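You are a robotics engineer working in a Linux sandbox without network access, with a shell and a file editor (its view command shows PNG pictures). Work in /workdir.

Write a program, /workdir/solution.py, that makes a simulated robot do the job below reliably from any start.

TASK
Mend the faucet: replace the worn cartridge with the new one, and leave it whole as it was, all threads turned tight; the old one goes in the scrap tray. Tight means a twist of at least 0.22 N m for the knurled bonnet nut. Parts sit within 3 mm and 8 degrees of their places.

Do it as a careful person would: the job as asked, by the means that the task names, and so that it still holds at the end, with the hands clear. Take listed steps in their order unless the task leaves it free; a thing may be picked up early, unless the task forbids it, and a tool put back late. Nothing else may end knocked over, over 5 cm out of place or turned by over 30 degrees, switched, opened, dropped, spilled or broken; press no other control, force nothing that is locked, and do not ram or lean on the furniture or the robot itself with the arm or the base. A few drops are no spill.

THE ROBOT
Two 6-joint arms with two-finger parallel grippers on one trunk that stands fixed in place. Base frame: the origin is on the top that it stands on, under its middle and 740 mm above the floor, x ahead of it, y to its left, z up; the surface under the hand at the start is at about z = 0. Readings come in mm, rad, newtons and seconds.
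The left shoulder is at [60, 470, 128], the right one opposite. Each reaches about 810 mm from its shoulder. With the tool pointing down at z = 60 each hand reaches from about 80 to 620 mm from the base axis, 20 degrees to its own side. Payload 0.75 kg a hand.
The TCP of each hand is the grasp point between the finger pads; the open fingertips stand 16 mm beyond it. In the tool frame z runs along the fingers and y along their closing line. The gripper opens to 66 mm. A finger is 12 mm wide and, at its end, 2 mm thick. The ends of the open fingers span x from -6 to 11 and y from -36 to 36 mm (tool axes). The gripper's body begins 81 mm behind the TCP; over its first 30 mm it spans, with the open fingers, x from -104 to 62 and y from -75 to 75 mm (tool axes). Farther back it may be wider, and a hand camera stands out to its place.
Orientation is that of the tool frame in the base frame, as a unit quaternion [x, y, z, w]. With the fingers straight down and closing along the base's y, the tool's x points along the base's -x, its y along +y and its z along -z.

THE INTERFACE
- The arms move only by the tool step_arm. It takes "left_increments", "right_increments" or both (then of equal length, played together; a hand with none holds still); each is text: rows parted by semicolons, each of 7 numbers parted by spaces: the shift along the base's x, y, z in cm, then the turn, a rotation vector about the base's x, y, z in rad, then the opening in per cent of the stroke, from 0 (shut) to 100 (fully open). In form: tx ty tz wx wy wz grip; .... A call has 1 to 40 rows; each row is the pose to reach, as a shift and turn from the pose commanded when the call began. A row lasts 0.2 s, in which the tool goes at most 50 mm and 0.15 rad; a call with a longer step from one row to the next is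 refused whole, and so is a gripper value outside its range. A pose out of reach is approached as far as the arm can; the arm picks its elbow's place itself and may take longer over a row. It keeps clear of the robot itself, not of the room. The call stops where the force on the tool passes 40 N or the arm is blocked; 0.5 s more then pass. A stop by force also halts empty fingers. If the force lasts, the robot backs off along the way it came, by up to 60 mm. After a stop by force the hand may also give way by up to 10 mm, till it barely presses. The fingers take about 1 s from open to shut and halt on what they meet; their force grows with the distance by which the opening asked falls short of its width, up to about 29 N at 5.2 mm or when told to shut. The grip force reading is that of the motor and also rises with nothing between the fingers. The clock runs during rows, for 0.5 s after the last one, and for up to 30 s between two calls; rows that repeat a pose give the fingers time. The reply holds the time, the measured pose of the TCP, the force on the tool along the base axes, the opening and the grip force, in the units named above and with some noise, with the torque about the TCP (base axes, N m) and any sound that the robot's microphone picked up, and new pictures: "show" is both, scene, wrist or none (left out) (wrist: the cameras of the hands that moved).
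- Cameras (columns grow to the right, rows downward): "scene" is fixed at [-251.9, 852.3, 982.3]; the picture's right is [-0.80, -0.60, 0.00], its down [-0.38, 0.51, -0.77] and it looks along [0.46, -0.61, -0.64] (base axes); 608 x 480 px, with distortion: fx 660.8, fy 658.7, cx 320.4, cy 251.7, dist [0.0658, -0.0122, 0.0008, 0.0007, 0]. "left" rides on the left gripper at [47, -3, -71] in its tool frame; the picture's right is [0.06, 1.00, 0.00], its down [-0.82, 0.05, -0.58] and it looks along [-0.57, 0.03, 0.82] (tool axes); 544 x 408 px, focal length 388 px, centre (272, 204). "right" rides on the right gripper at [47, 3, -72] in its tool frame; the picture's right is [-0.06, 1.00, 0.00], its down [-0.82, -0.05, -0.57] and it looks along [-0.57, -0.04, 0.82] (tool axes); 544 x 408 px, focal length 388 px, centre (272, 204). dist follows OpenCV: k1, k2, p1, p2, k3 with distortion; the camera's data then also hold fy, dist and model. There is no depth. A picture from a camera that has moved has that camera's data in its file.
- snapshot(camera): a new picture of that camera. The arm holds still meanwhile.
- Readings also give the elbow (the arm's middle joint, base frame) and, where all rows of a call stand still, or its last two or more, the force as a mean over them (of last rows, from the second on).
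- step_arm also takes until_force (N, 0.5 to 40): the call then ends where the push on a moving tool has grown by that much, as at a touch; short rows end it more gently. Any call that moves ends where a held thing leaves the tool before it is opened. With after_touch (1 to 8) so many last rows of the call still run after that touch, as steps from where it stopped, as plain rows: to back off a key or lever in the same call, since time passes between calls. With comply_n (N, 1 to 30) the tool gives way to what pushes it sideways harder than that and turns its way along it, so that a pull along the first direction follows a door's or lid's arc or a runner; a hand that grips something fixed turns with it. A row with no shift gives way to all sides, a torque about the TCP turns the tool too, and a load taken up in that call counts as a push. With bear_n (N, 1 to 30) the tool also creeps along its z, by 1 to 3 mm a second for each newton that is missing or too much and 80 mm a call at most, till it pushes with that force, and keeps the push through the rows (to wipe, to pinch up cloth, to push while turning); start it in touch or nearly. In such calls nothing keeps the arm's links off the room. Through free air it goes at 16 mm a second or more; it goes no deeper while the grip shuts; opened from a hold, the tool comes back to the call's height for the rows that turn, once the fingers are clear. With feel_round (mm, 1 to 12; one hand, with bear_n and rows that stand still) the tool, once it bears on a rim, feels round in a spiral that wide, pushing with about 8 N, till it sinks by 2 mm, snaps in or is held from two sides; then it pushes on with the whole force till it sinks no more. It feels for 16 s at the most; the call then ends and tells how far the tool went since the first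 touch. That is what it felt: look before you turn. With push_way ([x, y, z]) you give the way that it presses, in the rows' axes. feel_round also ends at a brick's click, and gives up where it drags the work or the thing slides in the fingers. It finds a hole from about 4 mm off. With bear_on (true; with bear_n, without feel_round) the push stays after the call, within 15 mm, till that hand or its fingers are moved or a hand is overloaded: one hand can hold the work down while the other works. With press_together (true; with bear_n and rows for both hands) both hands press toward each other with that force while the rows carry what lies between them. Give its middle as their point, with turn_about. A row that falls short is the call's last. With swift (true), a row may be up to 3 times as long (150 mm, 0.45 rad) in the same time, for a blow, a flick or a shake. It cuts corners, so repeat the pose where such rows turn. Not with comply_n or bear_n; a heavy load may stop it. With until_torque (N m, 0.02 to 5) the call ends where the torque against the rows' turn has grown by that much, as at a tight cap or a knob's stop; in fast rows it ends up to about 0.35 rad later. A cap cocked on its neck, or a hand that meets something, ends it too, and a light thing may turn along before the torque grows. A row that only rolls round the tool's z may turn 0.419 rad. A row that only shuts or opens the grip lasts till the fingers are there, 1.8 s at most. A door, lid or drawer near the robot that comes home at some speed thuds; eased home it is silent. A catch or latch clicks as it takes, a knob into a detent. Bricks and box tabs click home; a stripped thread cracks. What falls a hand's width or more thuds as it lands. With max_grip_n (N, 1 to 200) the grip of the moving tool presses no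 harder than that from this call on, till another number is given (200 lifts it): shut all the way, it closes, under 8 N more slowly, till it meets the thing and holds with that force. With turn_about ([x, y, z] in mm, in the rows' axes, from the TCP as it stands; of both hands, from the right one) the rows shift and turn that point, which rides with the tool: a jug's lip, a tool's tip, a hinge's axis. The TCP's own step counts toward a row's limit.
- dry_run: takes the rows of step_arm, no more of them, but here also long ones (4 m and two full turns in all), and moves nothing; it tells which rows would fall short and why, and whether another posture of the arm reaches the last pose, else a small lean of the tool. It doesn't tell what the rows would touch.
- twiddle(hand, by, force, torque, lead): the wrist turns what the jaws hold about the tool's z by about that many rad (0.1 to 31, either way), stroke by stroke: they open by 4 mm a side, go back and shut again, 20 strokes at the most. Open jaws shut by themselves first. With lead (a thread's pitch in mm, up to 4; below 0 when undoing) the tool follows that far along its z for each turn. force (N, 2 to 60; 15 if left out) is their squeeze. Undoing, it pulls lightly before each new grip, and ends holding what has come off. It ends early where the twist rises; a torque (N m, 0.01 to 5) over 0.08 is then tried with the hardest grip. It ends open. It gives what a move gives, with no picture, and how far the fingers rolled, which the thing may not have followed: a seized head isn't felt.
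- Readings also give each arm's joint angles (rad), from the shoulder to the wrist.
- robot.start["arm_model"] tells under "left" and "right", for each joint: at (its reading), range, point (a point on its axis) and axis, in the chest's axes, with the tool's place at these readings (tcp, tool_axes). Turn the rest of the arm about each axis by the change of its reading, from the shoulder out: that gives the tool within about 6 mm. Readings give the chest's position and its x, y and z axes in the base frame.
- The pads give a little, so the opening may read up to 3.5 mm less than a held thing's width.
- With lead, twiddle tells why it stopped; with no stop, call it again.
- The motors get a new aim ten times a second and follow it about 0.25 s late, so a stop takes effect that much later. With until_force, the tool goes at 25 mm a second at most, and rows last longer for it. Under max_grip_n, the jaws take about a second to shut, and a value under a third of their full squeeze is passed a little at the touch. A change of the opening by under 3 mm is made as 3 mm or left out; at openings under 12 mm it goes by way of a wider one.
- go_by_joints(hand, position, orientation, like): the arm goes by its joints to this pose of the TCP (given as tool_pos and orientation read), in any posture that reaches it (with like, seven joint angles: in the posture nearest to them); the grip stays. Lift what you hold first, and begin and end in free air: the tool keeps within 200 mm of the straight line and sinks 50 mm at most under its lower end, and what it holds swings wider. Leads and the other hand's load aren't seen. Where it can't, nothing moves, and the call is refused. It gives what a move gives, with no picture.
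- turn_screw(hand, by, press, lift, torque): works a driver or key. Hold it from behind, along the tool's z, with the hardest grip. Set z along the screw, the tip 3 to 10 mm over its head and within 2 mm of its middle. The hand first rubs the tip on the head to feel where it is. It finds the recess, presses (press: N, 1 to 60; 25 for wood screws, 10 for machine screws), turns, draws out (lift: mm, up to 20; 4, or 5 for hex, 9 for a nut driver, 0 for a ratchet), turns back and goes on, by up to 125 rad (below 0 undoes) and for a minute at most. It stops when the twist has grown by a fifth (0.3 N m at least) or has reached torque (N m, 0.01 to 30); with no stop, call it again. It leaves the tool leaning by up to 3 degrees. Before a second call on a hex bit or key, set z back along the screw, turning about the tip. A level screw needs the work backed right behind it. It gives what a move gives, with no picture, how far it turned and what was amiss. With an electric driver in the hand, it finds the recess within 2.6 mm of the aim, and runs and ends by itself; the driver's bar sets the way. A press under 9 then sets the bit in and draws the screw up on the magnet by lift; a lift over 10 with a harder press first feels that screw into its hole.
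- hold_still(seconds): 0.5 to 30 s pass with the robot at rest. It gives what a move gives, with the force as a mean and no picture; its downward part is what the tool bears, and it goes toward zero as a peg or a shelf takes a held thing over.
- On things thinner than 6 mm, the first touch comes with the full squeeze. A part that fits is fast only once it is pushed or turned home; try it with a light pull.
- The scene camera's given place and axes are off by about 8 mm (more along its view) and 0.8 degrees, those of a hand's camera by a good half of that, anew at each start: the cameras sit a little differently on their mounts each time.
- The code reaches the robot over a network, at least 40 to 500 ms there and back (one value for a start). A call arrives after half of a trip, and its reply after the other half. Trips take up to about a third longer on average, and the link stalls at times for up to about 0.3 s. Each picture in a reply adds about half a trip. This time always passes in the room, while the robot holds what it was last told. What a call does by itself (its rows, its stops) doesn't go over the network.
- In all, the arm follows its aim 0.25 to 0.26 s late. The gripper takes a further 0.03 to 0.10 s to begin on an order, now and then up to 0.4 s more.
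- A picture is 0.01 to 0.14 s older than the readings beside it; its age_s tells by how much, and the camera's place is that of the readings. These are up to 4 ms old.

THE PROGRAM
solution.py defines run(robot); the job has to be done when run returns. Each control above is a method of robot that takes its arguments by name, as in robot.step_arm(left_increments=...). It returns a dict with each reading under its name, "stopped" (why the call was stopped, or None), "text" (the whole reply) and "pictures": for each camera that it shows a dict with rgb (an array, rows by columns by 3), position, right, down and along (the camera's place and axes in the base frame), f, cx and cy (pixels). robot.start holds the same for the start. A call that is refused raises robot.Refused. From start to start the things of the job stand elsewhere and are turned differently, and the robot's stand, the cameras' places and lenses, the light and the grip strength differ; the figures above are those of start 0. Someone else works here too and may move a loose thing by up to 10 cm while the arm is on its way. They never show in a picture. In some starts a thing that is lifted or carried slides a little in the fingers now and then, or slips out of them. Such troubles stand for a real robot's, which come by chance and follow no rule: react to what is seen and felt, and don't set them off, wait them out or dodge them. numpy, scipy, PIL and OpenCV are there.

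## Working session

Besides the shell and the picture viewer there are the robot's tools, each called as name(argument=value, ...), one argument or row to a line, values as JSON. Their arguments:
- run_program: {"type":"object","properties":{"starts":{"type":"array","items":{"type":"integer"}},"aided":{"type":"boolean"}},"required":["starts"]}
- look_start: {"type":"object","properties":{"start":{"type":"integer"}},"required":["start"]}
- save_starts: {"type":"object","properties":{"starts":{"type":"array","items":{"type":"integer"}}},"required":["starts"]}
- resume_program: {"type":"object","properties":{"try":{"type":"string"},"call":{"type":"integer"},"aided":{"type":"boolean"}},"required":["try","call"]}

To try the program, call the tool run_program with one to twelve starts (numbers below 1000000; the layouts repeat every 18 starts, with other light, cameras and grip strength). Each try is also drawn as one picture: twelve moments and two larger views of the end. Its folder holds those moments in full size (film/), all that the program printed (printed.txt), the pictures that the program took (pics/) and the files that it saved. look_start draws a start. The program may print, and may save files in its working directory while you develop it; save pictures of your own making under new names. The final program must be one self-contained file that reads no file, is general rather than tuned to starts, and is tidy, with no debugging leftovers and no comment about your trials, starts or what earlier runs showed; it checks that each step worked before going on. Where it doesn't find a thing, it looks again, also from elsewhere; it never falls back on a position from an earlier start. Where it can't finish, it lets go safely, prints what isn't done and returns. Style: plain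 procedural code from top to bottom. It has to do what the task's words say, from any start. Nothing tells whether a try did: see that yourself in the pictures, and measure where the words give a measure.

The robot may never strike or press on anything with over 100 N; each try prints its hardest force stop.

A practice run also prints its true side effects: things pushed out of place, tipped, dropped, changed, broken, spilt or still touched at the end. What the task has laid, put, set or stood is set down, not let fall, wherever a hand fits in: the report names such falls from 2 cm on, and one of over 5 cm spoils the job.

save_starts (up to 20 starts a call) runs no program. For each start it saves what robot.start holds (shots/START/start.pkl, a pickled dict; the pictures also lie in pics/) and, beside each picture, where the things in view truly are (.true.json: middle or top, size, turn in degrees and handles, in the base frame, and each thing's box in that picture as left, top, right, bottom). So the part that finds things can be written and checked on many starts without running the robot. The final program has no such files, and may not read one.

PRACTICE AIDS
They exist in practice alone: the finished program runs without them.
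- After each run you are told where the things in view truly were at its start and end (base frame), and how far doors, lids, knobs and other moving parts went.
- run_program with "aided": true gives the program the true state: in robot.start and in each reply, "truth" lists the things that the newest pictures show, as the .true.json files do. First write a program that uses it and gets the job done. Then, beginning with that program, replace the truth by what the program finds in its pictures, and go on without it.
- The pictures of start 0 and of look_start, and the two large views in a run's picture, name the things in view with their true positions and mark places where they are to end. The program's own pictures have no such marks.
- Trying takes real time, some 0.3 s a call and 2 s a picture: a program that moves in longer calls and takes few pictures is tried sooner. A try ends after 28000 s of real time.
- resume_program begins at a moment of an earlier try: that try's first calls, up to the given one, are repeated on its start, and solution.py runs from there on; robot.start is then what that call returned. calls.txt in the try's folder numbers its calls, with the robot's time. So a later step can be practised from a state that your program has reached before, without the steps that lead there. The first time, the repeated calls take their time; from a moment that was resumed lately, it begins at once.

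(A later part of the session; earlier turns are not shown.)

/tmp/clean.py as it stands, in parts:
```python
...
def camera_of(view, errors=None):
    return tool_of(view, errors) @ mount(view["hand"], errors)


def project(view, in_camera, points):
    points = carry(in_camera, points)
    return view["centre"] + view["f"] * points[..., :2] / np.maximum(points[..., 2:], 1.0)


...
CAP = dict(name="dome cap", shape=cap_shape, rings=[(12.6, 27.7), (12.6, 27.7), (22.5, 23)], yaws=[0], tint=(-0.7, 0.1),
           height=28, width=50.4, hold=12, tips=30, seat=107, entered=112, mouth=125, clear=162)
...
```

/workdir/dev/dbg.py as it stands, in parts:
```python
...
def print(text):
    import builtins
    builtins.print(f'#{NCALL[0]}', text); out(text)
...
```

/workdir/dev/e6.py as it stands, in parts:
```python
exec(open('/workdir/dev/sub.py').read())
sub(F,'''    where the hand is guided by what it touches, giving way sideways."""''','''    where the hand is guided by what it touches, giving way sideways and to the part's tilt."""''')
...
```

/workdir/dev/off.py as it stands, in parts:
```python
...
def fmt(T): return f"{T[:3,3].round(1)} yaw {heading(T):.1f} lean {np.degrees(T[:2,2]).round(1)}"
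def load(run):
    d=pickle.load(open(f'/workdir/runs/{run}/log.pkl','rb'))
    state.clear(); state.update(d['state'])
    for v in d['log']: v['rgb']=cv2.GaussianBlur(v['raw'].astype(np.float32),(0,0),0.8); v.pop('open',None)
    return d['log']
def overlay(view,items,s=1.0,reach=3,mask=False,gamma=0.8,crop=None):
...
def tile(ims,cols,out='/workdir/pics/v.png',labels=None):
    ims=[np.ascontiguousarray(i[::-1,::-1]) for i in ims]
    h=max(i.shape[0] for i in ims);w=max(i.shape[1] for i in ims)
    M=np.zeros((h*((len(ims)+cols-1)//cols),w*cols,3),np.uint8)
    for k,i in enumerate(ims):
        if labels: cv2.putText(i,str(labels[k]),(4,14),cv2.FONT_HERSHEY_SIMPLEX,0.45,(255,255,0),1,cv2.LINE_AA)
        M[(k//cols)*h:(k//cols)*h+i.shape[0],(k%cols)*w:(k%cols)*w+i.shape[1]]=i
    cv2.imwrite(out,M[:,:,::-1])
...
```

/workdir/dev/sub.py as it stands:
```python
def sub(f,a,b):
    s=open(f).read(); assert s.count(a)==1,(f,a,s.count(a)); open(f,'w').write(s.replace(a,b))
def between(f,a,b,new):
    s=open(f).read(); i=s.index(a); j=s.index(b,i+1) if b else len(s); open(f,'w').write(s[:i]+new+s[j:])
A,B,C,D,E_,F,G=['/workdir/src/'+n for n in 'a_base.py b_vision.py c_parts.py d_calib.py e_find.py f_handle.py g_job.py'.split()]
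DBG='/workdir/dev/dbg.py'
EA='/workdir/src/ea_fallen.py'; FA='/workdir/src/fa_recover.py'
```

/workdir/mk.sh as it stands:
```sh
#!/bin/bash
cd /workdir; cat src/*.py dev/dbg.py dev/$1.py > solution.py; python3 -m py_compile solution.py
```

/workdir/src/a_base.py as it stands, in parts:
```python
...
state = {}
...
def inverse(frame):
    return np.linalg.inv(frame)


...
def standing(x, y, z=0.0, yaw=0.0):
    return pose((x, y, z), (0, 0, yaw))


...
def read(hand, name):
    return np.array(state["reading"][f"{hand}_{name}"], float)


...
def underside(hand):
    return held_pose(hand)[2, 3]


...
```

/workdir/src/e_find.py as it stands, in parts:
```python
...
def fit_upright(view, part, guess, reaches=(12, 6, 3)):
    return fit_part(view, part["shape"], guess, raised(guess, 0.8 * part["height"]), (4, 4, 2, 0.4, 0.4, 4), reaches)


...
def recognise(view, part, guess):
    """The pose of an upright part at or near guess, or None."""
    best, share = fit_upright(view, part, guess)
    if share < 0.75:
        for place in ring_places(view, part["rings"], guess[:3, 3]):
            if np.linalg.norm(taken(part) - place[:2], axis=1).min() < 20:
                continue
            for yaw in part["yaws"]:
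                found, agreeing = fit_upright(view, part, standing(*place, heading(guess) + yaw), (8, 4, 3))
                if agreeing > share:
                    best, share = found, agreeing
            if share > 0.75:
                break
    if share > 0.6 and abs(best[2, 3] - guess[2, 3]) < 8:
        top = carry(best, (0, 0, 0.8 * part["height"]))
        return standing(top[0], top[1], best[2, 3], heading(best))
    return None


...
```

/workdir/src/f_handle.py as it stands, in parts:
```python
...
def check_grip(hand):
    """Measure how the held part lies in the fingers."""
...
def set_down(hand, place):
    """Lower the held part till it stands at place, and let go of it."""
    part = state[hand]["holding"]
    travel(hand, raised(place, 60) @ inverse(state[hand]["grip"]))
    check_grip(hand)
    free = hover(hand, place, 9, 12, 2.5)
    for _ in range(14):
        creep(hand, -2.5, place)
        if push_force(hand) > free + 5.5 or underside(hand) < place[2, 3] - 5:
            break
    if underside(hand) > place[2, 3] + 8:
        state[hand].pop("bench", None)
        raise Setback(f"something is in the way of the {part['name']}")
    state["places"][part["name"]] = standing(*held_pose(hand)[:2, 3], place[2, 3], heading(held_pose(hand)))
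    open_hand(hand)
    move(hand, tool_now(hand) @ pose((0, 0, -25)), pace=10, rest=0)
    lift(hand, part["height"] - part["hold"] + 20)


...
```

run_program(
  starts=[2000,2001,2002,2003,2004,2005,2006,2007,2008,2009,2010,2011],
  aided=true,
)

```text
start 2000: the program ran to its end; ended at 879 s after 582 calls; force stops 0; side effects: none; picture: runs/051_start2000/film.png
truly, at the start (base frame, mm): faucet middle [281.0, -31.0, 59.0], turned -150.0 degrees; new cartridge middle [325.0, 333.0, 37.0], turned -20.0 degrees; chrome dome cap middle [299.0, -61.0, 121.0], turned -150.0 degrees; chrome lever handle middle [280.0, -28.0, 150.0], turned -150.0 degrees; scrap tray top [303.0, -268.0, 4.0], turned -82.0 degrees; scrap tray middle [303.0, -268.0, 15.0], turned -82.0 degrees; white parts tray middle [339.0, 285.0, 8.0], turned -89.0 degrees; faucet leaflet middle [560.0, 293.0, 133.0], turned -91.0 degrees; orange crew t-shirt middle [507.0, -417.0, 44.0], its own corners (two of the hem, then the upper outer ends) [[413.0, -425.0, 3.0], [517.0, -399.0, 2.0], [426.0, -546.0, 12.0], [438.0, -358.0, 1.0]], the middle of its top edge [617.0, -449.0, 5.0], 12% lying open
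truly, at the end (base frame, mm): faucet middle [281.0, -31.0, 59.0], turned -150.0 degrees; new cartridge middle [298.0, -61.0, 118.0], turned -151.0 degrees; chrome dome cap middle [299.0, -62.0, 121.0], turned -154.0 degrees; chrome lever handle middle [279.0, -29.0, 150.0], turned -149.0 degrees; worn cartridge middle [303.0, -265.0, 37.0], turned -171.0 degrees; scrap tray top [303.0, -268.0, 4.0], turned -82.0 degrees; white parts tray middle [339.0, 287.0, 8.0], turned -89.0 degrees; orange crew t-shirt middle [507.0, -417.0, 44.0], its own corners (two of the hem, then the upper outer ends) [[413.0, -425.0, 3.0], [517.0, -399.0, 2.0], [426.0, -546.0, 12.0], [438.0, -358.0, 1.0]], the middle of its top edge [617.0, -449.0, 5.0], 12% lying open; scrap tray middle [303.0, -268.0, 15.0], turned -82.0 degrees; faucet leaflet middle [560.0, 293.0, 133.0], turned -91.0 degrees
#582 undone 10 snapped True

start 2001: the program ran to its end; ended at 946 s after 547 calls; force stops 0; side effects: none; picture: runs/051_start2001/film.png
truly, at the start (base frame, mm): faucet middle [354.0, 109.0, 59.0], turned -134.0 degrees; new cartridge middle [329.0, 391.0, 37.0], turned 127.0 degrees; chrome dome cap middle [380.0, 84.0, 121.0], turned -134.0 degrees; chrome lever handle middle [352.0, 110.0, 150.0], turned -134.0 degrees; scrap tray top [330.0, -226.0, 4.0], turned -60.0 degrees; white parts tray middle [292.0, 393.0, 8.0], turned -106.0 degrees; faucet leaflet middle [599.0, 319.0, 133.0], turned -90.0 degrees; scrap tray middle [330.0, -226.0, 15.0], turned -60.0 degrees
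truly, at the end (base frame, mm): faucet middle [351.0, 105.0, 59.0], turned -137.0 degrees; chrome dome cap middle [375.0, 79.0, 121.0], turned -136.0 degrees; chrome lever handle middle [350.0, 107.0, 150.0], turned -139.0 degrees; worn cartridge middle [328.0, -227.0, 37.0], turned -109.0 degrees; scrap tray top [330.0, -226.0, 4.0], turned -60.0 degrees; white parts tray middle [291.0, 393.0, 8.0], turned -106.0 degrees; scrap tray middle [330.0, -226.0, 15.0], turned -60.0 degrees; orange crew t-shirt middle [557.0, -368.0, 44.0], its own corners (two of the hem, then the upper outer ends) [[463.0, -375.0, 3.0], [567.0, -349.0, 2.0], [476.0, -496.0, 12.0], [488.0, -308.0, 1.0]], the middle of its top edge [667.0, -399.0, 5.0], 12% lying open; faucet leaflet middle [599.0, 319.0, 133.0], turned -90.0 degrees
#547 undone -7 snapped True

start 2002: the program ran to its end; ended at 860 s after 579 calls; force stops 0; side effects: none; picture: runs/051_start2002/film.png
truly, at the start (base frame, mm): faucet middle [277.0, 62.0, 59.0], turned -56.0 degrees; new cartridge middle [330.0, 356.0, 37.0], turned -140.0 degrees; chrome dome cap middle [306.0, 81.0, 121.0], turned -56.0 degrees; chrome lever handle middle [274.0, 60.0, 150.0], turned -56.0 degrees; scrap tray top [332.0, -322.0, 4.0], turned -101.0 degrees; white parts tray middle [311.0, 322.0, 8.0], turned -114.0 degrees; faucet leaflet middle [593.0, 187.0, 133.0], turned -98.0 degrees; scrap tray middle [332.0, -322.0, 15.0], turned -101.0 degrees
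truly, at the end (base frame, mm): faucet middle [276.0, 59.0, 59.0], turned -57.0 degrees; chrome dome cap middle [306.0, 78.0, 121.0], turned -59.0 degrees; chrome lever handle middle [273.0, 60.0, 150.0], turned -61.0 degrees; worn cartridge middle [335.0, -321.0, 37.0], turned -96.0 degrees; scrap tray top [332.0, -322.0, 4.0], turned -101.0 degrees; white parts tray middle [311.0, 322.0, 8.0], turned -114.0 degrees; scrap tray middle [332.0, -322.0, 15.0], turned -101.0 degrees; orange crew t-shirt middle [557.0, -418.0, 44.0], its own corners (two of the hem, then the upper outer ends) [[463.0, -425.0, 3.0], [567.0, -399.0, 2.0], [476.0, -546.0, 12.0], [488.0, -358.0, 1.0]], the middle of its top edge [667.0, -449.0, 5.0], 12% lying open
#579 undone -2 snapped True

start 2003: the program ran to its end; ended at 846 s after 580 calls; force stops 0; side effects: none; picture: runs/051_start2003/film.png
truly, at the start (base frame, mm): faucet middle [310.0, 14.0, 59.0], turned -24.0 degrees; new cartridge middle [312.0, 249.0, 37.0], turned -87.0 degrees; chrome dome cap middle [324.0, 46.0, 121.0], turned -24.0 degrees; chrome lever handle middle [309.0, 11.0, 150.0], turned -24.0 degrees; scrap tray top [297.0, -291.0, 4.0], turned -109.0 degrees; white parts tray middle [350.0, 239.0, 8.0], turned -114.0 degrees; faucet leaflet middle [565.0, 139.0, 133.0], turned -93.0 degrees; scrap tray middle [297.0, -291.0, 15.0], turned -109.0 degrees
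truly, at the end (base frame, mm): faucet middle [310.0, 8.0, 59.0], turned -27.0 degrees; chrome dome cap middle [326.0, 40.0, 121.0], turned -28.0 degrees; chrome lever handle middle [309.0, 5.0, 150.0], turned -26.0 degrees; worn cartridge middle [298.0, -289.0, 37.0], turned -49.0 degrees; scrap tray top [297.0, -291.0, 4.0], turned -109.0 degrees; scrap tray middle [297.0, -291.0, 15.0], turned -109.0 degrees; orange crew t-shirt middle [507.0, -468.0, 44.0], its own corners (two of the hem, then the upper outer ends) [[413.0, -475.0, 3.0], [517.0, -449.0, 2.0], [426.0, -596.0, 12.0], [438.0, -408.0, 1.0]], the middle of its top edge [617.0, -499.0, 5.0], 12% lying open; white parts tray middle [348.0, 241.0, 8.0], turned -114.0 degrees
#580 undone 7 snapped True

start 2004: the program ran to its end; ended at 966 s after 595 calls; force stops 0; side effects: none; picture: runs/051_start2004/film.png
truly, at the start (base frame, mm): faucet middle [306.0, -35.0, 59.0], turned -63.0 degrees; new cartridge middle [396.0, 307.0, 37.0], turned -152.0 degrees; chrome dome cap middle [338.0, -18.0, 121.0], turned -63.0 degrees; chrome lever handle middle [304.0, -36.0, 150.0], turned -63.0 degrees; scrap tray top [332.0, -326.0, 4.0], turned -87.0 degrees; scrap tray middle [332.0, -326.0, 15.0], turned -87.0 degrees; white parts tray middle [365.0, 337.0, 8.0], turned -101.0 degrees; faucet leaflet middle [625.0, 266.0, 133.0], turned -90.0 degrees; orange crew t-shirt middle [557.0, -418.0, 44.0], its own corners (two of the hem, then the upper outer ends) [[463.0, -425.0, 3.0], [567.0, -399.0, 2.0], [476.0, -546.0, 12.0], [488.0, -358.0, 1.0]], the middle of its top edge [667.0, -449.0, 5.0], 12% lying open
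truly, at the end (base frame, mm): faucet middle [306.0, -35.0, 59.0], turned -63.0 degrees; new cartridge middle [337.0, -20.0, 118.0], turned -62.0 degrees; chrome dome cap middle [338.0, -19.0, 121.0], turned -64.0 degrees; chrome lever handle middle [304.0, -37.0, 150.0], turned -62.0 degrees; worn cartridge middle [332.0, -326.0, 37.0], turned -95.0 degrees; scrap tray top [333.0, -326.0, 4.0], turned -87.0 degrees; scrap tray middle [333.0, -326.0, 15.0], turned -87.0 degrees; white parts tray middle [365.0, 337.0, 8.0], turned -101.0 degrees; orange crew t-shirt middle [557.0, -418.0, 44.0], its own corners (two of the hem, then the upper outer ends) [[463.0, -425.0, 3.0], [567.0, -399.0, 2.0], [476.0, -546.0, 12.0], [488.0, -358.0, 1.0]], the middle of its top edge [667.0, -449.0, 5.0], 12% lying open; faucet leaflet middle [625.0, 266.0, 133.0], turned -90.0 degrees
#595 undone -5 snapped True

start 2005: the program ran to its end; ended at 1090 s after 727 calls; force stops 0; side effects: none; picture: runs/051_start2005/film.png
truly, at the start (base frame, mm): faucet middle [297.0, -54.0, 59.0], turned -124.0 degrees; new cartridge middle [331.0, 322.0, 37.0], turned 60.0 degrees; chrome dome cap middle [326.0, -74.0, 121.0], turned -124.0 degrees; chrome lever handle middle [295.0, -53.0, 150.0], turned -124.0 degrees; scrap tray top [335.0, -310.0, 4.0], turned -105.0 degrees; scrap tray middle [335.0, -310.0, 15.0], turned -105.0 degrees; faucet leaflet middle [578.0, 193.0, 133.0], turned -104.0 degrees; white parts tray middle [291.0, 344.0, 8.0], turned -80.0 degrees; orange crew t-shirt middle [557.0, -418.0, 44.0], its own corners (two of the hem, then the upper outer ends) [[463.0, -425.0, 3.0], [567.0, -399.0, 2.0], [476.0, -546.0, 12.0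], [488.0, -358.0, 1.0]], the middle of its top edge [667.0, -449.0, 5.0], 12% lying open
truly, at the end (base frame, mm): faucet middle [297.0, -56.0, 59.0], turned -124.0 degrees; new cartridge middle [325.0, -76.0, 118.0], turned -123.0 degrees; knurled bonnet nut middle [326.0, -76.0, 117.0], turned 153.0 degrees; chrome dome cap middle [326.0, -76.0, 121.0], turned -128.0 degrees; chrome lever handle middle [294.0, -56.0, 150.0], turned -123.0 degrees; worn cartridge middle [335.0, -309.0, 37.0], turned 120.0 degrees; scrap tray top [335.0, -310.0, 4.0], turned -105.0 degrees; white parts tray middle [291.0, 344.0, 8.0], turned -80.0 degrees; scrap tray middle [335.0, -310.0, 15.0], turned -105.0 degrees; orange crew t-shirt middle [557.0, -418.0, 44.0], its own corners (two of the hem, then the upper outer ends) [[463.0, -425.0, 3.0], [567.0, -399.0, 2.0], [476.0, -546.0, 12.0], [488.0, -358.0, 1.0]], the middle of its top edge [667.0, -449.0, 5.0], 12% lying open
#260 Setback: the worn cartridge slipped out of the right hand.
#478 Setback: the bonnet nut slipped out of the right hand.
#727 undone -18 snapped True

start 2006: the program ran to its end; ended at 963 s after 562 calls; force stops 0; side effects: none; picture: runs/051_start2006/film.png
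truly, at the start (base frame, mm): faucet middle [255.0, 151.0, 59.0], turned -90.0 degrees; new cartridge middle [394.0, 403.0, 37.0], turned -178.0 degrees; chrome dome cap middle [290.0, 151.0, 121.0], turned -90.0 degrees; chrome lever handle middle [252.0, 151.0, 150.0], turned -90.0 degrees; scrap tray top [302.0, -237.0, 4.0], turned -85.0 degrees; white parts tray middle [365.0, 369.0, 8.0], turned -110.0 degrees; faucet leaflet middle [594.0, 232.0, 133.0], turned -92.0 degrees; scrap tray middle [302.0, -237.0, 15.0], turned -85.0 degrees; orange crew t-shirt middle [557.0, -367.0, 44.0], its own corners (two of the hem, then the upper outer ends) [[463.0, -375.0, 3.0], [567.0, -349.0, 2.0], [476.0, -496.0, 12.0], [488.0, -308.0, 1.0]], the middle of its top edge [667.0, -399.0, 5.0], 12% lying open
truly, at the end (base frame, mm): faucet middle [257.0, 145.0, 59.0], turned -94.0 degrees; chrome dome cap middle [293.0, 143.0, 121.0], turned -96.0 degrees; chrome lever handle middle [255.0, 147.0, 150.0], turned -96.0 degrees; worn cartridge middle [304.0, -236.0, 37.0], turned -69.0 degrees; scrap tray top [302.0, -237.0, 4.0], turned -85.0 degrees; white parts tray middle [365.0, 369.0, 8.0], turned -110.0 degrees; scrap tray middle [302.0, -237.0, 15.0], turned -85.0 degrees; orange crew t-shirt middle [557.0, -367.0, 44.0], its own corners (two of the hem, then the upper outer ends) [[463.0, -375.0, 3.0], [567.0, -349.0, 2.0], [476.0, -496.0, 12.0], [488.0, -308.0, 1.0]], the middle of its top edge [667.0, -399.0, 5.0], 12% lying open; faucet leaflet middle [594.0, 232.0, 133.0], turned -92.0 degrees
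#562 undone -16 snapped True

start 2007: the program ran to its end; ended at 998 s after 557 calls; force stops 0; side effects: none; picture: runs/051_start2007/film.png
truly, at the start (base frame, mm): faucet middle [243.0, 62.0, 59.0], turned -71.0 degrees; new cartridge middle [278.0, 331.0, 37.0], turned 58.0 degrees; chrome dome cap middle [276.0, 73.0, 121.0], turned -71.0 degrees; chrome lever handle middle [240.0, 61.0, 150.0], turned -71.0 degrees; scrap tray top [233.0, -248.0, 4.0], turned -90.0 degrees; faucet leaflet middle [517.0, 246.0, 133.0], turned -92.0 degrees; white parts tray middle [301.0, 351.0, 8.0], turned -110.0 degrees; orange crew t-shirt middle [507.0, -367.0, 44.0], its own corners (two of the hem, then the upper outer ends) [[413.0, -375.0, 3.0], [517.0, -349.0, 2.0], [426.0, -496.0, 12.0], [438.0, -308.0, 1.0]], the middle of its top edge [617.0, -399.0, 5.0], 12% lying open; scrap tray middle [233.0, -248.0, 15.0], turned -90.0 degrees
truly, at the end (base frame, mm): faucet middle [244.0, 60.0, 59.0], turned -71.0 degrees; chrome dome cap middle [277.0, 72.0, 121.0], turned -64.0 degrees; chrome lever handle middle [241.0, 61.0, 150.0], turned -73.0 degrees; worn cartridge middle [234.0, -245.0, 37.0], turned -87.0 degrees; scrap tray top [233.0, -247.0, 4.0], turned -90.0 degrees; white parts tray middle [301.0, 351.0, 8.0], turned -110.0 degrees; orange crew t-shirt middle [507.0, -367.0, 44.0], its own corners (two of the hem, then the upper outer ends) [[413.0, -375.0, 3.0], [517.0, -349.0, 2.0], [426.0, -496.0, 12.0], [438.0, -308.0, 1.0]], the middle of its top edge [617.0, -399.0, 5.0], 12% lying open; scrap tray middle [233.0, -247.0, 15.0], turned -90.0 degrees; faucet leaflet middle [517.0, 246.0, 133.0], turned -92.0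 degrees
#557 undone 0 snapped True

start 2008: the program ran to its end; ended at 893 s after 611 calls; force stops 0; side effects: none; picture: runs/051_start2008/film.png
truly, at the start (base frame, mm): faucet middle [191.0, 55.0, 59.0], turned -155.0 degrees; new cartridge middle [246.0, 332.0, 37.0], turned 6.0 degrees; chrome dome cap middle [206.0, 23.0, 121.0], turned -155.0 degrees; chrome lever handle middle [190.0, 57.0, 150.0], turned -155.0 degrees; scrap tray top [308.0, -260.0, 4.0], turned -84.0 degrees; scrap tray middle [308.0, -260.0, 15.0], turned -84.0 degrees; faucet leaflet middle [535.0, 339.0, 133.0], turned -90.0 degrees; white parts tray middle [252.0, 358.0, 8.0], turned -75.0 degrees; orange crew t-shirt middle [507.0, -368.0, 44.0], its own corners (two of the hem, then the upper outer ends) [[413.0, -375.0, 3.0], [517.0, -349.0, 2.0], [426.0, -496.0, 12.0], [438.0, -308.0, 1.0]], the middle of its top edge [617.0, -399.0, 5.0], 12% lying open
truly, at the end (base frame, mm): faucet middle [191.0, 58.0, 59.0], turned -153.0 degrees; chrome dome cap middle [208.0, 26.0, 121.0], turned -154.0 degrees; chrome lever handle middle [192.0, 61.0, 150.0], turned -155.0 degrees; worn cartridge middle [309.0, -257.0, 37.0], turned 174.0 degrees; scrap tray top [308.0, -260.0, 4.0], turned -84.0 degrees; white parts tray middle [252.0, 358.0, 8.0], turned -75.0 degrees; scrap tray middle [308.0, -260.0, 15.0], turned -84.0 degrees; faucet leaflet middle [535.0, 339.0, 133.0], turned -90.0 degrees; orange crew t-shirt middle [507.0, -368.0, 44.0], its own corners (two of the hem, then the upper outer ends) [[413.0, -375.0, 3.0], [517.0, -349.0, 2.0], [426.0, -496.0, 12.0], [438.0, -308.0, 1.0]], the middle of its top edge [617.0, -399.0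, 5.0], 12% lying open
#390 Setback: the bonnet nut has been moved.
#611 undone 9 snapped True

start 2009: the program ran to its end; ended at 946 s after 546 calls; force stops 0; side effects: none; picture: runs/051_start2009/film.png
truly, at the start (base frame, mm): faucet middle [250.0, 95.0, 59.0], turned -85.0 degrees; new cartridge middle [253.0, 263.0, 37.0], turned 162.0 degrees; chrome dome cap middle [285.0, 98.0, 121.0], turned -85.0 degrees; chrome lever handle middle [247.0, 95.0, 150.0], turned -85.0 degrees; scrap tray top [219.0, -240.0, 4.0], turned -110.0 degrees; faucet leaflet middle [482.0, 181.0, 133.0], turned -92.0 degrees; white parts tray middle [257.0, 298.0, 8.0], turned -80.0 degrees; scrap tray middle [219.0, -240.0, 15.0], turned -110.0 degrees
truly, at the end (base frame, mm): faucet middle [250.0, 92.0, 59.0], turned -87.0 degrees; chrome dome cap middle [286.0, 94.0, 121.0], turned -84.0 degrees; chrome lever handle middle [248.0, 93.0, 150.0], turned -89.0 degrees; worn cartridge middle [219.0, -238.0, 37.0], turned -49.0 degrees; scrap tray top [219.0, -240.0, 4.0], turned -110.0 degrees; orange crew t-shirt middle [457.0, -418.0, 44.0], its own corners (two of the hem, then the upper outer ends) [[363.0, -425.0, 3.0], [467.0, -399.0, 2.0], [376.0, -546.0, 12.0], [388.0, -358.0, 1.0]], the middle of its top edge [567.0, -449.0, 5.0], 12% lying open; white parts tray middle [257.0, 298.0, 8.0], turned -80.0 degrees; scrap tray middle [219.0, -240.0, 15.0], turned -110.0 degrees; faucet leaflet middle [482.0, 181.0, 133.0], turned -92.0 degrees
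#546 undone -7 snapped True

start 2010: the program ran to its end; ended at 954 s after 663 calls; force stops 0; side effects: none; picture: runs/051_start2010/film.png
truly, at the start (base frame, mm): faucet middle [207.0, 32.0, 59.0], turned -113.0 degrees; new cartridge middle [288.0, 355.0, 37.0], turned 48.0 degrees; chrome dome cap middle [239.0, 18.0, 121.0], turned -113.0 degrees; chrome lever handle middle [205.0, 33.0, 150.0], turned -113.0 degrees; scrap tray top [234.0, -245.0, 4.0], turned -85.0 degrees; faucet leaflet middle [509.0, 223.0, 133.0], turned -85.0 degrees; white parts tray middle [257.0, 336.0, 8.0], turned -58.0 degrees; scrap tray middle [234.0, -245.0, 15.0], turned -85.0 degrees
truly, at the end (base frame, mm): faucet middle [207.0, 33.0, 59.0], turned -112.0 degrees; chrome dome cap middle [239.0, 20.0, 121.0], turned -112.0 degrees; chrome lever handle middle [205.0, 36.0, 150.0], turned -114.0 degrees; worn cartridge middle [234.0, -244.0, 37.0], turned -127.0 degrees; scrap tray top [234.0, -245.0, 4.0], turned -85.0 degrees; white parts tray middle [257.0, 336.0, 8.0], turned -58.0 degrees; orange crew t-shirt middle [507.0, -418.0, 44.0], its own corners (two of the hem, then the upper outer ends) [[413.0, -425.0, 3.0], [517.0, -399.0, 2.0], [426.0, -546.0, 12.0], [438.0, -358.0, 1.0]], the middle of its top edge [617.0, -449.0, 5.0], 12% lying open; scrap tray middle [234.0, -245.0, 15.0], turned -85.0 degrees; faucet leaflet middle [509.0, 223.0, 133.0], turned -85.0 degrees
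#353 Setback: the new cartridge slipped out of the left hand.
#663 undone 0 snapped True

start 2011: the program ran to its end; ended at 1011 s after 654 calls; force stops 0; side effects: none; picture: runs/051_start2011/film.png
truly, at the start (base frame, mm): faucet middle [227.0, 40.0, 59.0], turned -82.0 degrees; new cartridge middle [305.0, 347.0, 37.0], turned -107.0 degrees; chrome dome cap middle [262.0, 45.0, 121.0], turned -82.0 degrees; chrome lever handle middle [224.0, 39.0, 150.0], turned -82.0 degrees; scrap tray top [291.0, -314.0, 4.0], turned -61.0 degrees; faucet leaflet middle [558.0, 208.0, 133.0], turned -83.0 degrees; white parts tray middle [334.0, 346.0, 8.0], turned -86.0 degrees; scrap tray middle [291.0, -314.0, 15.0], turned -61.0 degrees
truly, at the end (base frame, mm): faucet middle [229.0, 41.0, 59.0], turned -81.0 degrees; chrome dome cap middle [264.0, 46.0, 121.0], turned -85.0 degrees; chrome lever handle middle [226.0, 42.0, 150.0], turned -84.0 degrees; worn cartridge middle [290.0, -313.0, 37.0], turned -113.0 degrees; scrap tray top [291.0, -314.0, 4.0], turned -61.0 degrees; scrap tray middle [291.0, -314.0, 15.0], turned -61.0 degrees; white parts tray middle [333.0, 346.0, 8.0], turned -86.0 degrees; orange crew t-shirt middle [557.0, -417.0, 44.0], its own corners (two of the hem, then the upper outer ends) [[463.0, -425.0, 3.0], [567.0, -399.0, 2.0], [476.0, -546.0, 12.0], [488.0, -358.0, 1.0]], the middle of its top edge [667.0, -449.0, 5.0], 12% lying open; faucet leaflet middle [558.0, 208.0, 133.0], turned -83.0 degrees
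#76 Setback: something is in the way of the lever.
#513 Setback: the dome cap was not found.
#654 undone -8 snapped True
```

```bash
cd /workdir; python3 dev/sumry.py 051 | cut -c1-200; grep '^\*\*' runs/051_start2011/trace.txt | sed -n '3,16p' | cut -c1-200; grep '^\*\*' runs/051_start2011/trace.txt | sed -n '/press_on dome/,/press_on lever/p' | cut -c1-200 | head -12
```

```text
051_start2000 grip 0.81 up 0.77 Fmax 36 pull T-6 T-6 T-6 F-14 T-15 | in T4/3 F36/36 T5/2 F5/13 F2/11 F2/14 T9/3 T5/11 T10/6 T10/20 | run [-0.09, 0.11, 0.1, 0.15, -0.14] T 11 [0.47, 0.5, 0.53] | pop po
051_start2001 grip 0.79 up 0.76 Fmax 37 pull T-12 T-11 T-5 F-16 T-23 | in T8/2 F29/36 T8/4 F6/11 F3/12 F1/10 T10/2 T10/16 T7/1 T11/15 | run [-0.07, 0.18, 0.14, 0.15, -0.33] T 9 [0.43, 0.54, 0.55] | po
051_start2002 grip 0.79 up 0.76 Fmax 36 pull T-11 T-7 T-5 F-15 T-27 | in T5/2 F27/36 T5/2 F5/13 F2/10 F2/12 T8/2 T8/21 T7/1 T11/19 | run [-0.08, 0.11, 0.1, 0.11, -0.47] T 5 [0.45, 0.57, 0.56] | pop po
051_start2003 grip 0.75 up 0.79 Fmax 30 pull T-5 T-12 T-5 F-16 T-26 | in T4/2 T31/30 T4/2 F6/11 F2/10 F2/14 T8/3 T7/16 T6/2 T13/24 | run [-0.1, 0.13, 0.1, 0.11, -0.36] T 13 [0.47, 0.51, 0.5] | pop pop
051_start2004 grip 0.76 up 0.75 Fmax 35 pull T-12 T-9 T-5 F-17 T-17 | in T7/4 F34/35 T6/1 F12/10 F2/11 F1/10 T8/6 T9/16 T6/2 T17/22 | run [-0.09, 0.12, 0.13, 0.11, -0.53] T 4 [0.5, 0.57, 0.69] | pop p
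051_start2005 grip 0.74 up 0.75 Fmax 35 pull T-14 T-13 T-5 F-16 T-22 T-4 | in T3/2 F37/35 T10/4 F3/11 F3/13 F2/12 T10/7 T11/23 T10/1 T11/22 | run [-0.1, 0.13, 0.08, 0.1, -0.43] T 3 [0.21, 0.5, 0.59] |
051_start2006 grip 0.74 up 0.79 Fmax 38 pull F-15 T-13 T-6 T-6 F-16 T-22 | in T7/2 F23/37 T6/6 F3/13 F2/10 F2/14 T7/3 T5/16 T8/8 T9/25 | run [-0.08, 0.1, 0.07, 0.1, -0.48] T 4 [0.47, 0.51, 0.55] | pop
051_start2007 grip 0.77 up 0.75 Fmax 31 pull T-10 T-9 T-5 F-15 T-23 | in T6/1 F25/30 T6/2 F5/11 F2/10 F2/12 T7/2 T11/24 T9/3 T9/18 | run [-0.06, 0.1, 0.09, 0.14, -0.22] T 11 [0.38, 0.51, 0.52] | pop p
051_start2008 grip 0.82 up 0.18 Fmax 31 pull T-11 T-9 T-4 F-15 T-21 | in T6/2 F25/30 T5/2 F6/12 F2/11 F2/13 T11/2 T8/20 T12/6 T7/18 | run [-0.04, 0.08, 0.12, 0.14, -0.34] T 3 [0.24, 0.53, 0.55] | pop 
051_start2009 grip 0.73 up 0.77 Fmax 34 pull T-7 T-9 T-5 F-19 T-23 | in T5/4 F25/34 T8/5 F3/9 F2/10 F3/14 T7/2 T8/20 T8/2 T9/20 | run [-0.02, 0.08, 0.13, 0.13, -0.38] T 6 [0.51, 0.58, 0.65] | pop pop 
051_start2010 grip 0.74 up 0.77 Fmax 31 pull F-14 T-15 F-14 T-16 T-4 F-16 T-24 | in T5/3 F30/30 T10/3 F5/11 F2/14 F1/11 T12/2 T9/20 T6/2 T15/21 | run [-0.08, 0.12, 0.11, 0.1, -0.45] T 3 [0.28, 0.5, 0.
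051_start2011 grip 0.70 up 0.63 Fmax 33 pull T-10 T-12 T-5 F-19 T-19 | in T6/2 F28/32 T10/8 F3/10 F3/13 F1/11 T12/9 T8/23 T7/4 T11/22 | run [-0.09, 0.11, 0.07, 0.12, -0.48] T 3 [0.25, 0.52, 0.56] | po
** == call 45 put_aside lever
**   locate #48 WHOLE [266.1  45.4   0.6] yaw -81.3 moved [-0.1  0.1  0.6] tilt 0 looks 1
**   fit_upright #52 WHOLE 0.88 moved [ 0.5 -0.3  0.2]
**       #60 creep<pull<draw_out<take_off<remove< heard: pop..
**   pull #63 True 8 steps Fz -10..2 side 13
**   check_grip #68 0.86 [  0.2   0.2 -19.4] yaw -90.4 lean [-0.5 -0.8]
** Setback: something is in the way of the lever.
**   check_grip #89 0.70 [  1.9   0.5 -34.7] yaw -90.4 lean [-4.4 -1.4]
**   plan_landing #89 [ 19. 280.   1.] up 4 tilt 1
**   check_grip #93 0.81 [  2.9   0.  -36. ] yaw -86.7 lean [-3.8  0. ]
**   set_down #107 [ 19.1 280.2   1.5] yaw 60.0 lea 4 steps Fz 1..12 side 3
**   exact_place #127 [ 20. 280.  18.] score 0.26 [ 20. 279.  14.] up 1 low 0 | chrome lever handle [47.0, 256.0, 13.0] yaw 56.0 tilt 0 z [0.0, 26.0]
** == call 127 put_aside dome cap
**   locate #131 OPENED [266.6  45.4   0.1] yaw -81.6 moved [ 0.5 -0.1 -0.4] tilt 0 looks 1
** == call 481 press_on dome cap
**   locate #483 OPENED [268.8  45.4  -0.6] yaw -81.4 moved [-0.1  0.5  0.5] tilt 0 looks 1
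** Setback: the dome cap was not found.
**   exact_place #525 [160. 170.  18.] score 0.19 [160. 170.  15.] up 4 low -1 | chrome dome cap [156.0, 168.0, 14.0] yaw -89.0 tilt 0 z [0.0, 28.0]
**   locate #528 OPENED [268.8  45.8   0.1] yaw -81.1 moved [-0.1  0.4  0.7] tilt 0 looks 1
**   locate #532 dome cap [159.8 170.3   2.1] yaw -8.2 moved [-0.8 -0.8  1.1] tilt 0 looks 1
**   fit_upright #537 dome cap 0.63 moved [ 0.3 -0.5 -0.8]
**   check_grip #547 0.93 [ -1.    0.1 -18.1] yaw -16.4 lean [-0.8 -0.2]
**   feel_in #574 True 12 steps Fz 0..9 side 6 u=[268.8  46.5 111. ]
**       #582 creep<feel_in<press_on<persist<do_st heard: snap..
**   feel_in #582 True 8 steps Fz 9..23 side 5 u=[269.1  46.2 107.4]
** == call 587 press_on lever
```

```bash
cd /workdir && awk '/^#(6[6-9]|7[0-9]) /' runs/051_start2011/trace.txt | sed 's/ t=[0-9.]*//; s/ w=.*//' | cut -c1-170; grep -n 'look' runs/051_start2011/trace.txt | grep -v '#' | sed 's/.*\(look [0-9]*\).*\(chrome lever[^;]*\).*/\1 \2/' | sed -n '20,28p' | cut -c1-120
```

```text
#66 move<travel<set_down<put l p=[163.7 211.7 213.4] yaw=-68.1 z=[-1.8 -0.2] u=[162.4 213.3 194.8] F=[2.4, -3.8, 0.7] T=[-0.07, 0.01, 0.08]
#67 move<travel<set_down<put l p=[159.2 214.3  81.2] yaw=-69.3 z=[ 0.1 -0.8] u=[158.6 215.7  62.6] F=[0.8, 0.1, 1.1] T=[0.01, 0.08, -0.03]
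#68 look<look<check_grip<set l p=[159.1 214.5  81.1] yaw=-69.3 z=[ 0.1 -0.8] u=[158.5 215.9  62.5] F=[0.6, -1.4, 1.0] T=[0.04, 0.06, -0.01]
#69 move<travel<hang_over<ho l p=[158.1 214.   62.3] yaw=-68.3 z=[-0.7  0.1] u=[158.1 213.9  42.8] F=[0.6, -1.0, 1.4] T=[0.09, -0.04, -0.12]
#70 move<hang_over<hover<set l p=[158.9 215.8  40.8] yaw=-67.7 z=[-0.8  0.2] u=[158.9 215.8  21.4] F=[0.4, -1.9, 1.1] T=[0.06, -0.02, -0.04]
#71 move<come_down<hover<set l p=[160.3 212.1  36.5] yaw=-67.6 z=[-0.9 -0.6] u=[160.3 211.8  17.1] F=[-3.0, 2.5, 22.6] T=[0.16, -0.01, 0.06]
#72 nudge<settle<come_down<h l p=[160.4 212.1  36.5] yaw=-67.6 z=[-0.8 -0.7] u=[160.4 211.8  17.1] F=[-3.1, 2.6, 22.9] T=[0.16, -0.02, 0.13]
#73 nudge<settle<come_down<h l p=[160.4 212.   36.5] yaw=-67.8 z=[-0.8 -0.5] u=[160.4 211.7  17.1] F=[-3.9, 0.8, 20.0] T=[-0.17, 0.03, 0.16]
#74 nudge<settle<come_down<h l p=[160.5 212.   36.5] yaw=-67.8 z=[-0.9 -0.5] u=[160.5 211.8  17. ] F=[-2.1, -2.5, 15.3] T=[-0.33, 0.1, 0.19]
#75 nudge<settle<come_down<h l p=[160.4 212.8  36.6] yaw=-68.0 z=[-1.1  0.2] u=[160.3 212.8  17.2] F=[-2.2, -3.8, 15.1] T=[-0.32, -0.02, 0.15]
#76 creep<set_down<put_aside l p=[160.4 212.8  36.6] yaw=-68.0 z=[-1.1  0.2] u=[160.3 212.8  17.2] F=[-3.1, -4.0, 24.0] T=[0.01, 0.0, 0.17]
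#77 ease<take_away<clear_han l p=[160.4 212.8  36.5] yaw=-68.1 z=[-1.1  0.2] u=[160.3 212.8  17.1] F=[-2.6, -4.1, 23.7] T=[-0.02, 0.06, 0.19]
#78 ease<take_away<clear_han l p=[160.4 212.8  36.5] yaw=-68.1 z=[-1.1  0.2] u=[160.3 212.8  17.1] F=[-2.5, -3.4, 18.5] T=[-0.23, -0.05, 0.12]
#79 ease<take_away<clear_han l p=[160.4 212.9  36.5] yaw=-68.1 z=[-1.1  0.2] u=[160.3 212.9  17.1] F=[-2.7, -3.8, 17.8] T=[-0.23, 0.02, 0.13]
look 19 chrome lever handle [224.0, 39.0, 150.0] yaw -82.0 tilt 0 z [137.0, 163.0]
look 20 chrome lever handle [224.0, 39.0, 150.0] yaw -82.0 tilt 0 z [137.0, 163.0]
look 21 chrome lever handle [224.0, 39.0, 150.0] yaw -82.0 tilt 0 z [137.0, 163.0]
look 22 chrome lever handle [141.0, 250.0, 74.0] yaw -159.0 tilt 1 z [60.0, 88.0]
look 23 chrome lever handle [43.0, 324.0, 229.0] yaw 174.0 tilt 11 z [205.0, 254.0]
look 24 chrome lever handle [104.0, 320.0, 227.0] yaw -161.0 tilt 12 z [202.0, 253.0]
look 25 chrome lever handle [221.0, 290.0, 226.0] yaw -136.0 tilt 12 z [200.0, 251.0]
look 26 chrome lever handle [221.0, 290.0, 226.0] yaw -136.0 tilt 12 z [201.0, 251.0]
look 27 chrome lever handle [47.0, 259.0, 74.0] yaw 59.0 tilt 2 z [59.0, 89.0]
```

```bash
cd /workdir && cat > dev/t55.py <<'EOF'
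exec(open('/workdir/dev/off.py').read())
log=load('051_start2011'); ims=[];labs=[]
for i,v in enumerate(log):
    if 483<v['call']<540 and ('locate<pick_up' in v['who'] or 'reach_round' in v['who']):
        tr=[t for t in v['truth'] if 'dome' in t['name']]
        f,a=fit_upright(v,CAP,standing(159.8,170,1.5))
        print(i,v['call'],v['who'][:40],round(a,2),fmt(f),tr[0]['centre'] if tr else None)
        c=project(v,inverse(camera_of(v)),np.array([160,170,15.]))
        x,y=np.clip(c,(110,110),(434,298))
        if len(ims)<8: ims.append(overlay(v,[(cap_shape,inverse(camera_of(v))@f)],1.3,crop=(x-110,y-110,x+110,y+110))); labs.append(f'{i} {a:.2f}')
tile(ims,4,labels=labs)
EOF
python3 dev/t55.py
```

```text
57 487 look_at<locate<pick_up<put_on<press_on<p 0.61 [159.7 170.2   2. ] yaw -0.0 lean [-0.1 -0.3] [156.0, 168.0, 14.0]
58 489 look_at<locate<pick_up<put_on<press_on<p 0.53 [159.6 169.5   1.3] yaw -0.0 lean [-0.   0.1] [156.0, 168.0, 14.0]
59 493 look_at<locate<pick_up<put_on<press_on<p 0.78 [159.4 171.2   2.3] yaw 0.0 lean [ 0.2 -0. ] [156.0, 168.0, 14.0]
60 497 look_at<locate<pick_up<put_on<press_on<p 0.6 [159.7 169.1   0.5] yaw -0.1 lean [-0.  0.] [156.0, 168.0, 14.0]
61 501 look_at<locate<pick_up<put_on<press_on<p 0.58 [160.  169.8   3.6] yaw 0.1 lean [0.1 0. ] [156.0, 168.0, 14.0]
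62 505 look_at<locate<pick_up<put_on<press_on<p 0.55 [160.4 168.7  -0.9] yaw -0.1 lean [-0.3  0.1] [156.0, 168.0, 14.0]
63 509 look_at<locate<pick_up<put_on<press_on<p 0.5 [158.5 170.9   1.9] yaw 0.1 lean [0.2 0. ] [156.0, 168.0, 14.0]
64 513 look_at<locate<pick_up<put_on<press_on<p 0.18 [161.8 169.9   1.4] yaw -0.0 lean [-0.  0.] [156.0, 168.0, 14.0]
70 532 look_at<locate<pick_up<put_on<press_on<p 0.68 [159.8 170.3   2.2] yaw -0.1 lean [-0.1 -0.1] [156.0, 168.0, 14.0]
71 537 reach_round<grasp<pick_up<put_on<press_o 0.63 [159.9 169.6   1.3] yaw -0.0 lean [0.2 0.4] [156.0, 168.0, 14.0]
```

View /workdir/pics/v.png

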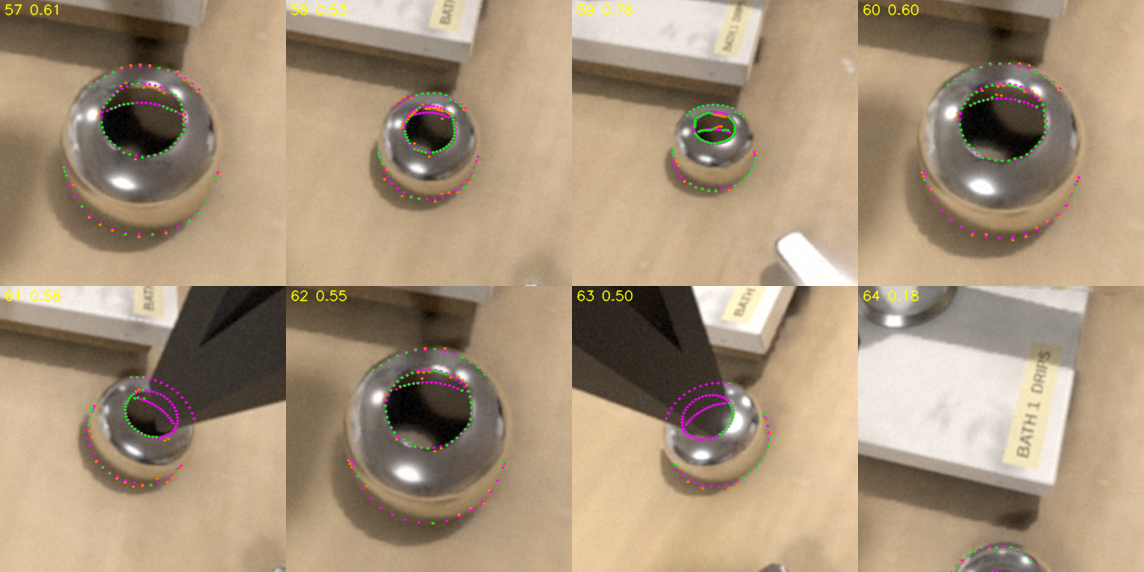

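```bash
cd /workdir && cat > /tmp/e4.py <<'EOF'
exec(open('/workdir/dev/sub.py').read())
sub(E_,'''    if share > 0.6 and abs(best[2, 3] - guess[2, 3]) < 8:
''','''    as_expected = np.linalg.norm((best - guess)[:2, 3]) < 6
    if share > (0.5 if as_expected else 0.6) and abs(best[2, 3] - guess[2, 3]) < 8:
''')
sub(F,'''    if underside(hand) > place[2, 3] + 8:
        state[hand].pop''','''    if underside(hand) > place[2, 3] + 5:
        check_grip(hand)
    if underside(hand) > place[2, 3] + 8:
        state[hand].pop''')
EOF
python3 /tmp/e4.py; ./mk.sh full; for s in 2005 2010; do grep '^\*\*' runs/051_start$s/trace.txt | grep -B2 -A7 'Setback' | cut -c1-175; done
```

```text
**   hold_down #246  l t=377.6 p=[ 254.  -114.2   54.3] yaw=-143.2 z=[30.1 -5.8] F=[-3.4, 0.9, 23.8] T=[0.24, 0.02, 0.06] w=0.0 16 steps Fz -2..24 side 8
**   pull #259 True 13 steps Fz -22..-2 side 9
** Setback: the worn cartridge slipped out of the right hand.
**   exact_place #278 [324. -69. 132.] score 0.18 [318. -77. 143.] up 20 low 106 | worn cartridge [320.0, -83.0, 142.0] yaw -118.0 tilt 20 z [105.0, 180.0]
**   plan_grip #278 right at [ 0.  0. 46.] w 23 tilt 20 yline 0.02 x -0.34
**   pull #292 True 4 steps Fz -4..-3 side 2
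**   take_fallen #293  r t=461.3 p=[317.3 -80.6 188.9] yaw=53.6 z=[10.8 15.6] u=[326.9 -66.7 138.1] F=[0.1, 0.5, -3.9] T=[0.03, -0.06, 0.03] w=21.6 
**   check_grip #294 0.80 [ -0.9   1.2 -53.8] yaw -62.4 lean [-0.1 -1.9]
**   plan_landing #294 [  40. -180.    0.] up 0 tilt 2
**   check_grip #298 0.84 [ -0.8   1.2 -53.4] yaw -63.5 lean [-0.4 -1.9]
--
**   fit_upright #472 bonnet nut 0.96 moved [0.8 0.4 0. ]
**       #478 move<lift<pick_up<put_on<start_nut<s stopped in row 5 (right hand): the held thing left the tool;..e held thing left the tool; the commanded pose is now the meas
** Setback: the bonnet nut slipped out of the right hand.
**   exact_place #490 [ 219. -206.   18.] score 0.46 [ 216. -208.    8.] up 1 low -1 | knurled bonnet nut [218.0, -214.0, 8.0] yaw 169.0 tilt 0 z [0.0, 16.0]
**   locate #493 OPENED [324.6 -68.3   0.8] yaw -123.6 l moved [ 0.4 -0.1 -0.1] tilt 0 looks 1
**   locate #497 bonnet nut [ 217.5 -207.3    1.2] yaw -0.6 moved [1.4 0.5 1.2] tilt 0 looks 1
**   fit_upright #502 bonnet nut 0.95 moved [ 0.5  0.3 -0.3]
**   check_grip #512 0.94 [ -0.1   0.  -19.2] yaw 179.8 lean [ 0.7 -0.5]
**   feel_in #529 True 10 steps Fz -2..4 side 7 u=[325.5 -68.  118.4]
**   feel_in #532 False 3 steps Fz 8..11 side 4 u=[325.6 -67.7 117.9]
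**   fit_upright #346 new cartridge 0.92 moved [ 0.2 -0.1  0.9]
**       #353 move<lift<pick_up<put_on<fit_cartrid stopped in row 5 (left hand): the held thing left the tool; ..e held thing left the tool; the commanded pose is now the meas
** Setback: the new cartridge slipped out of the left hand.
**   exact_place #371 [283. 352.  18.] score 0.30 [283. 352.  40.] up 0 low 7 | new cartridge [282.0, 358.0, 37.0] yaw 49.0 tilt 0 z [4.0, 70.0]
**   locate #376 EMPTY [234.3  13.5   0.9] yaw -113.3 l moved [ 0.   0.1 -0.3] tilt 0 looks 1
**   locate #380 new cartridge [283.6 351.3   5.3] yaw 134.2 moved [ 0.6 -0.3 -1.6] tilt 0 looks 1
**   locate #384 new cartridge [282.9 352.7   4.6] yaw 48.0 moved [-0.7  1.4 -0.7] tilt 0 looks 1
**   fit_upright #388 new cartridge 0.86 moved [-0.4 -0.1  0.4]
**   check_grip #400 0.74 [  0.3   0.1 -59.8] yaw -34.1 lean [-1.7 -0.2]
**   feel_in #422 True 5 steps Fz 1..3 side 11 u=[234.3  13.  109.9]
```

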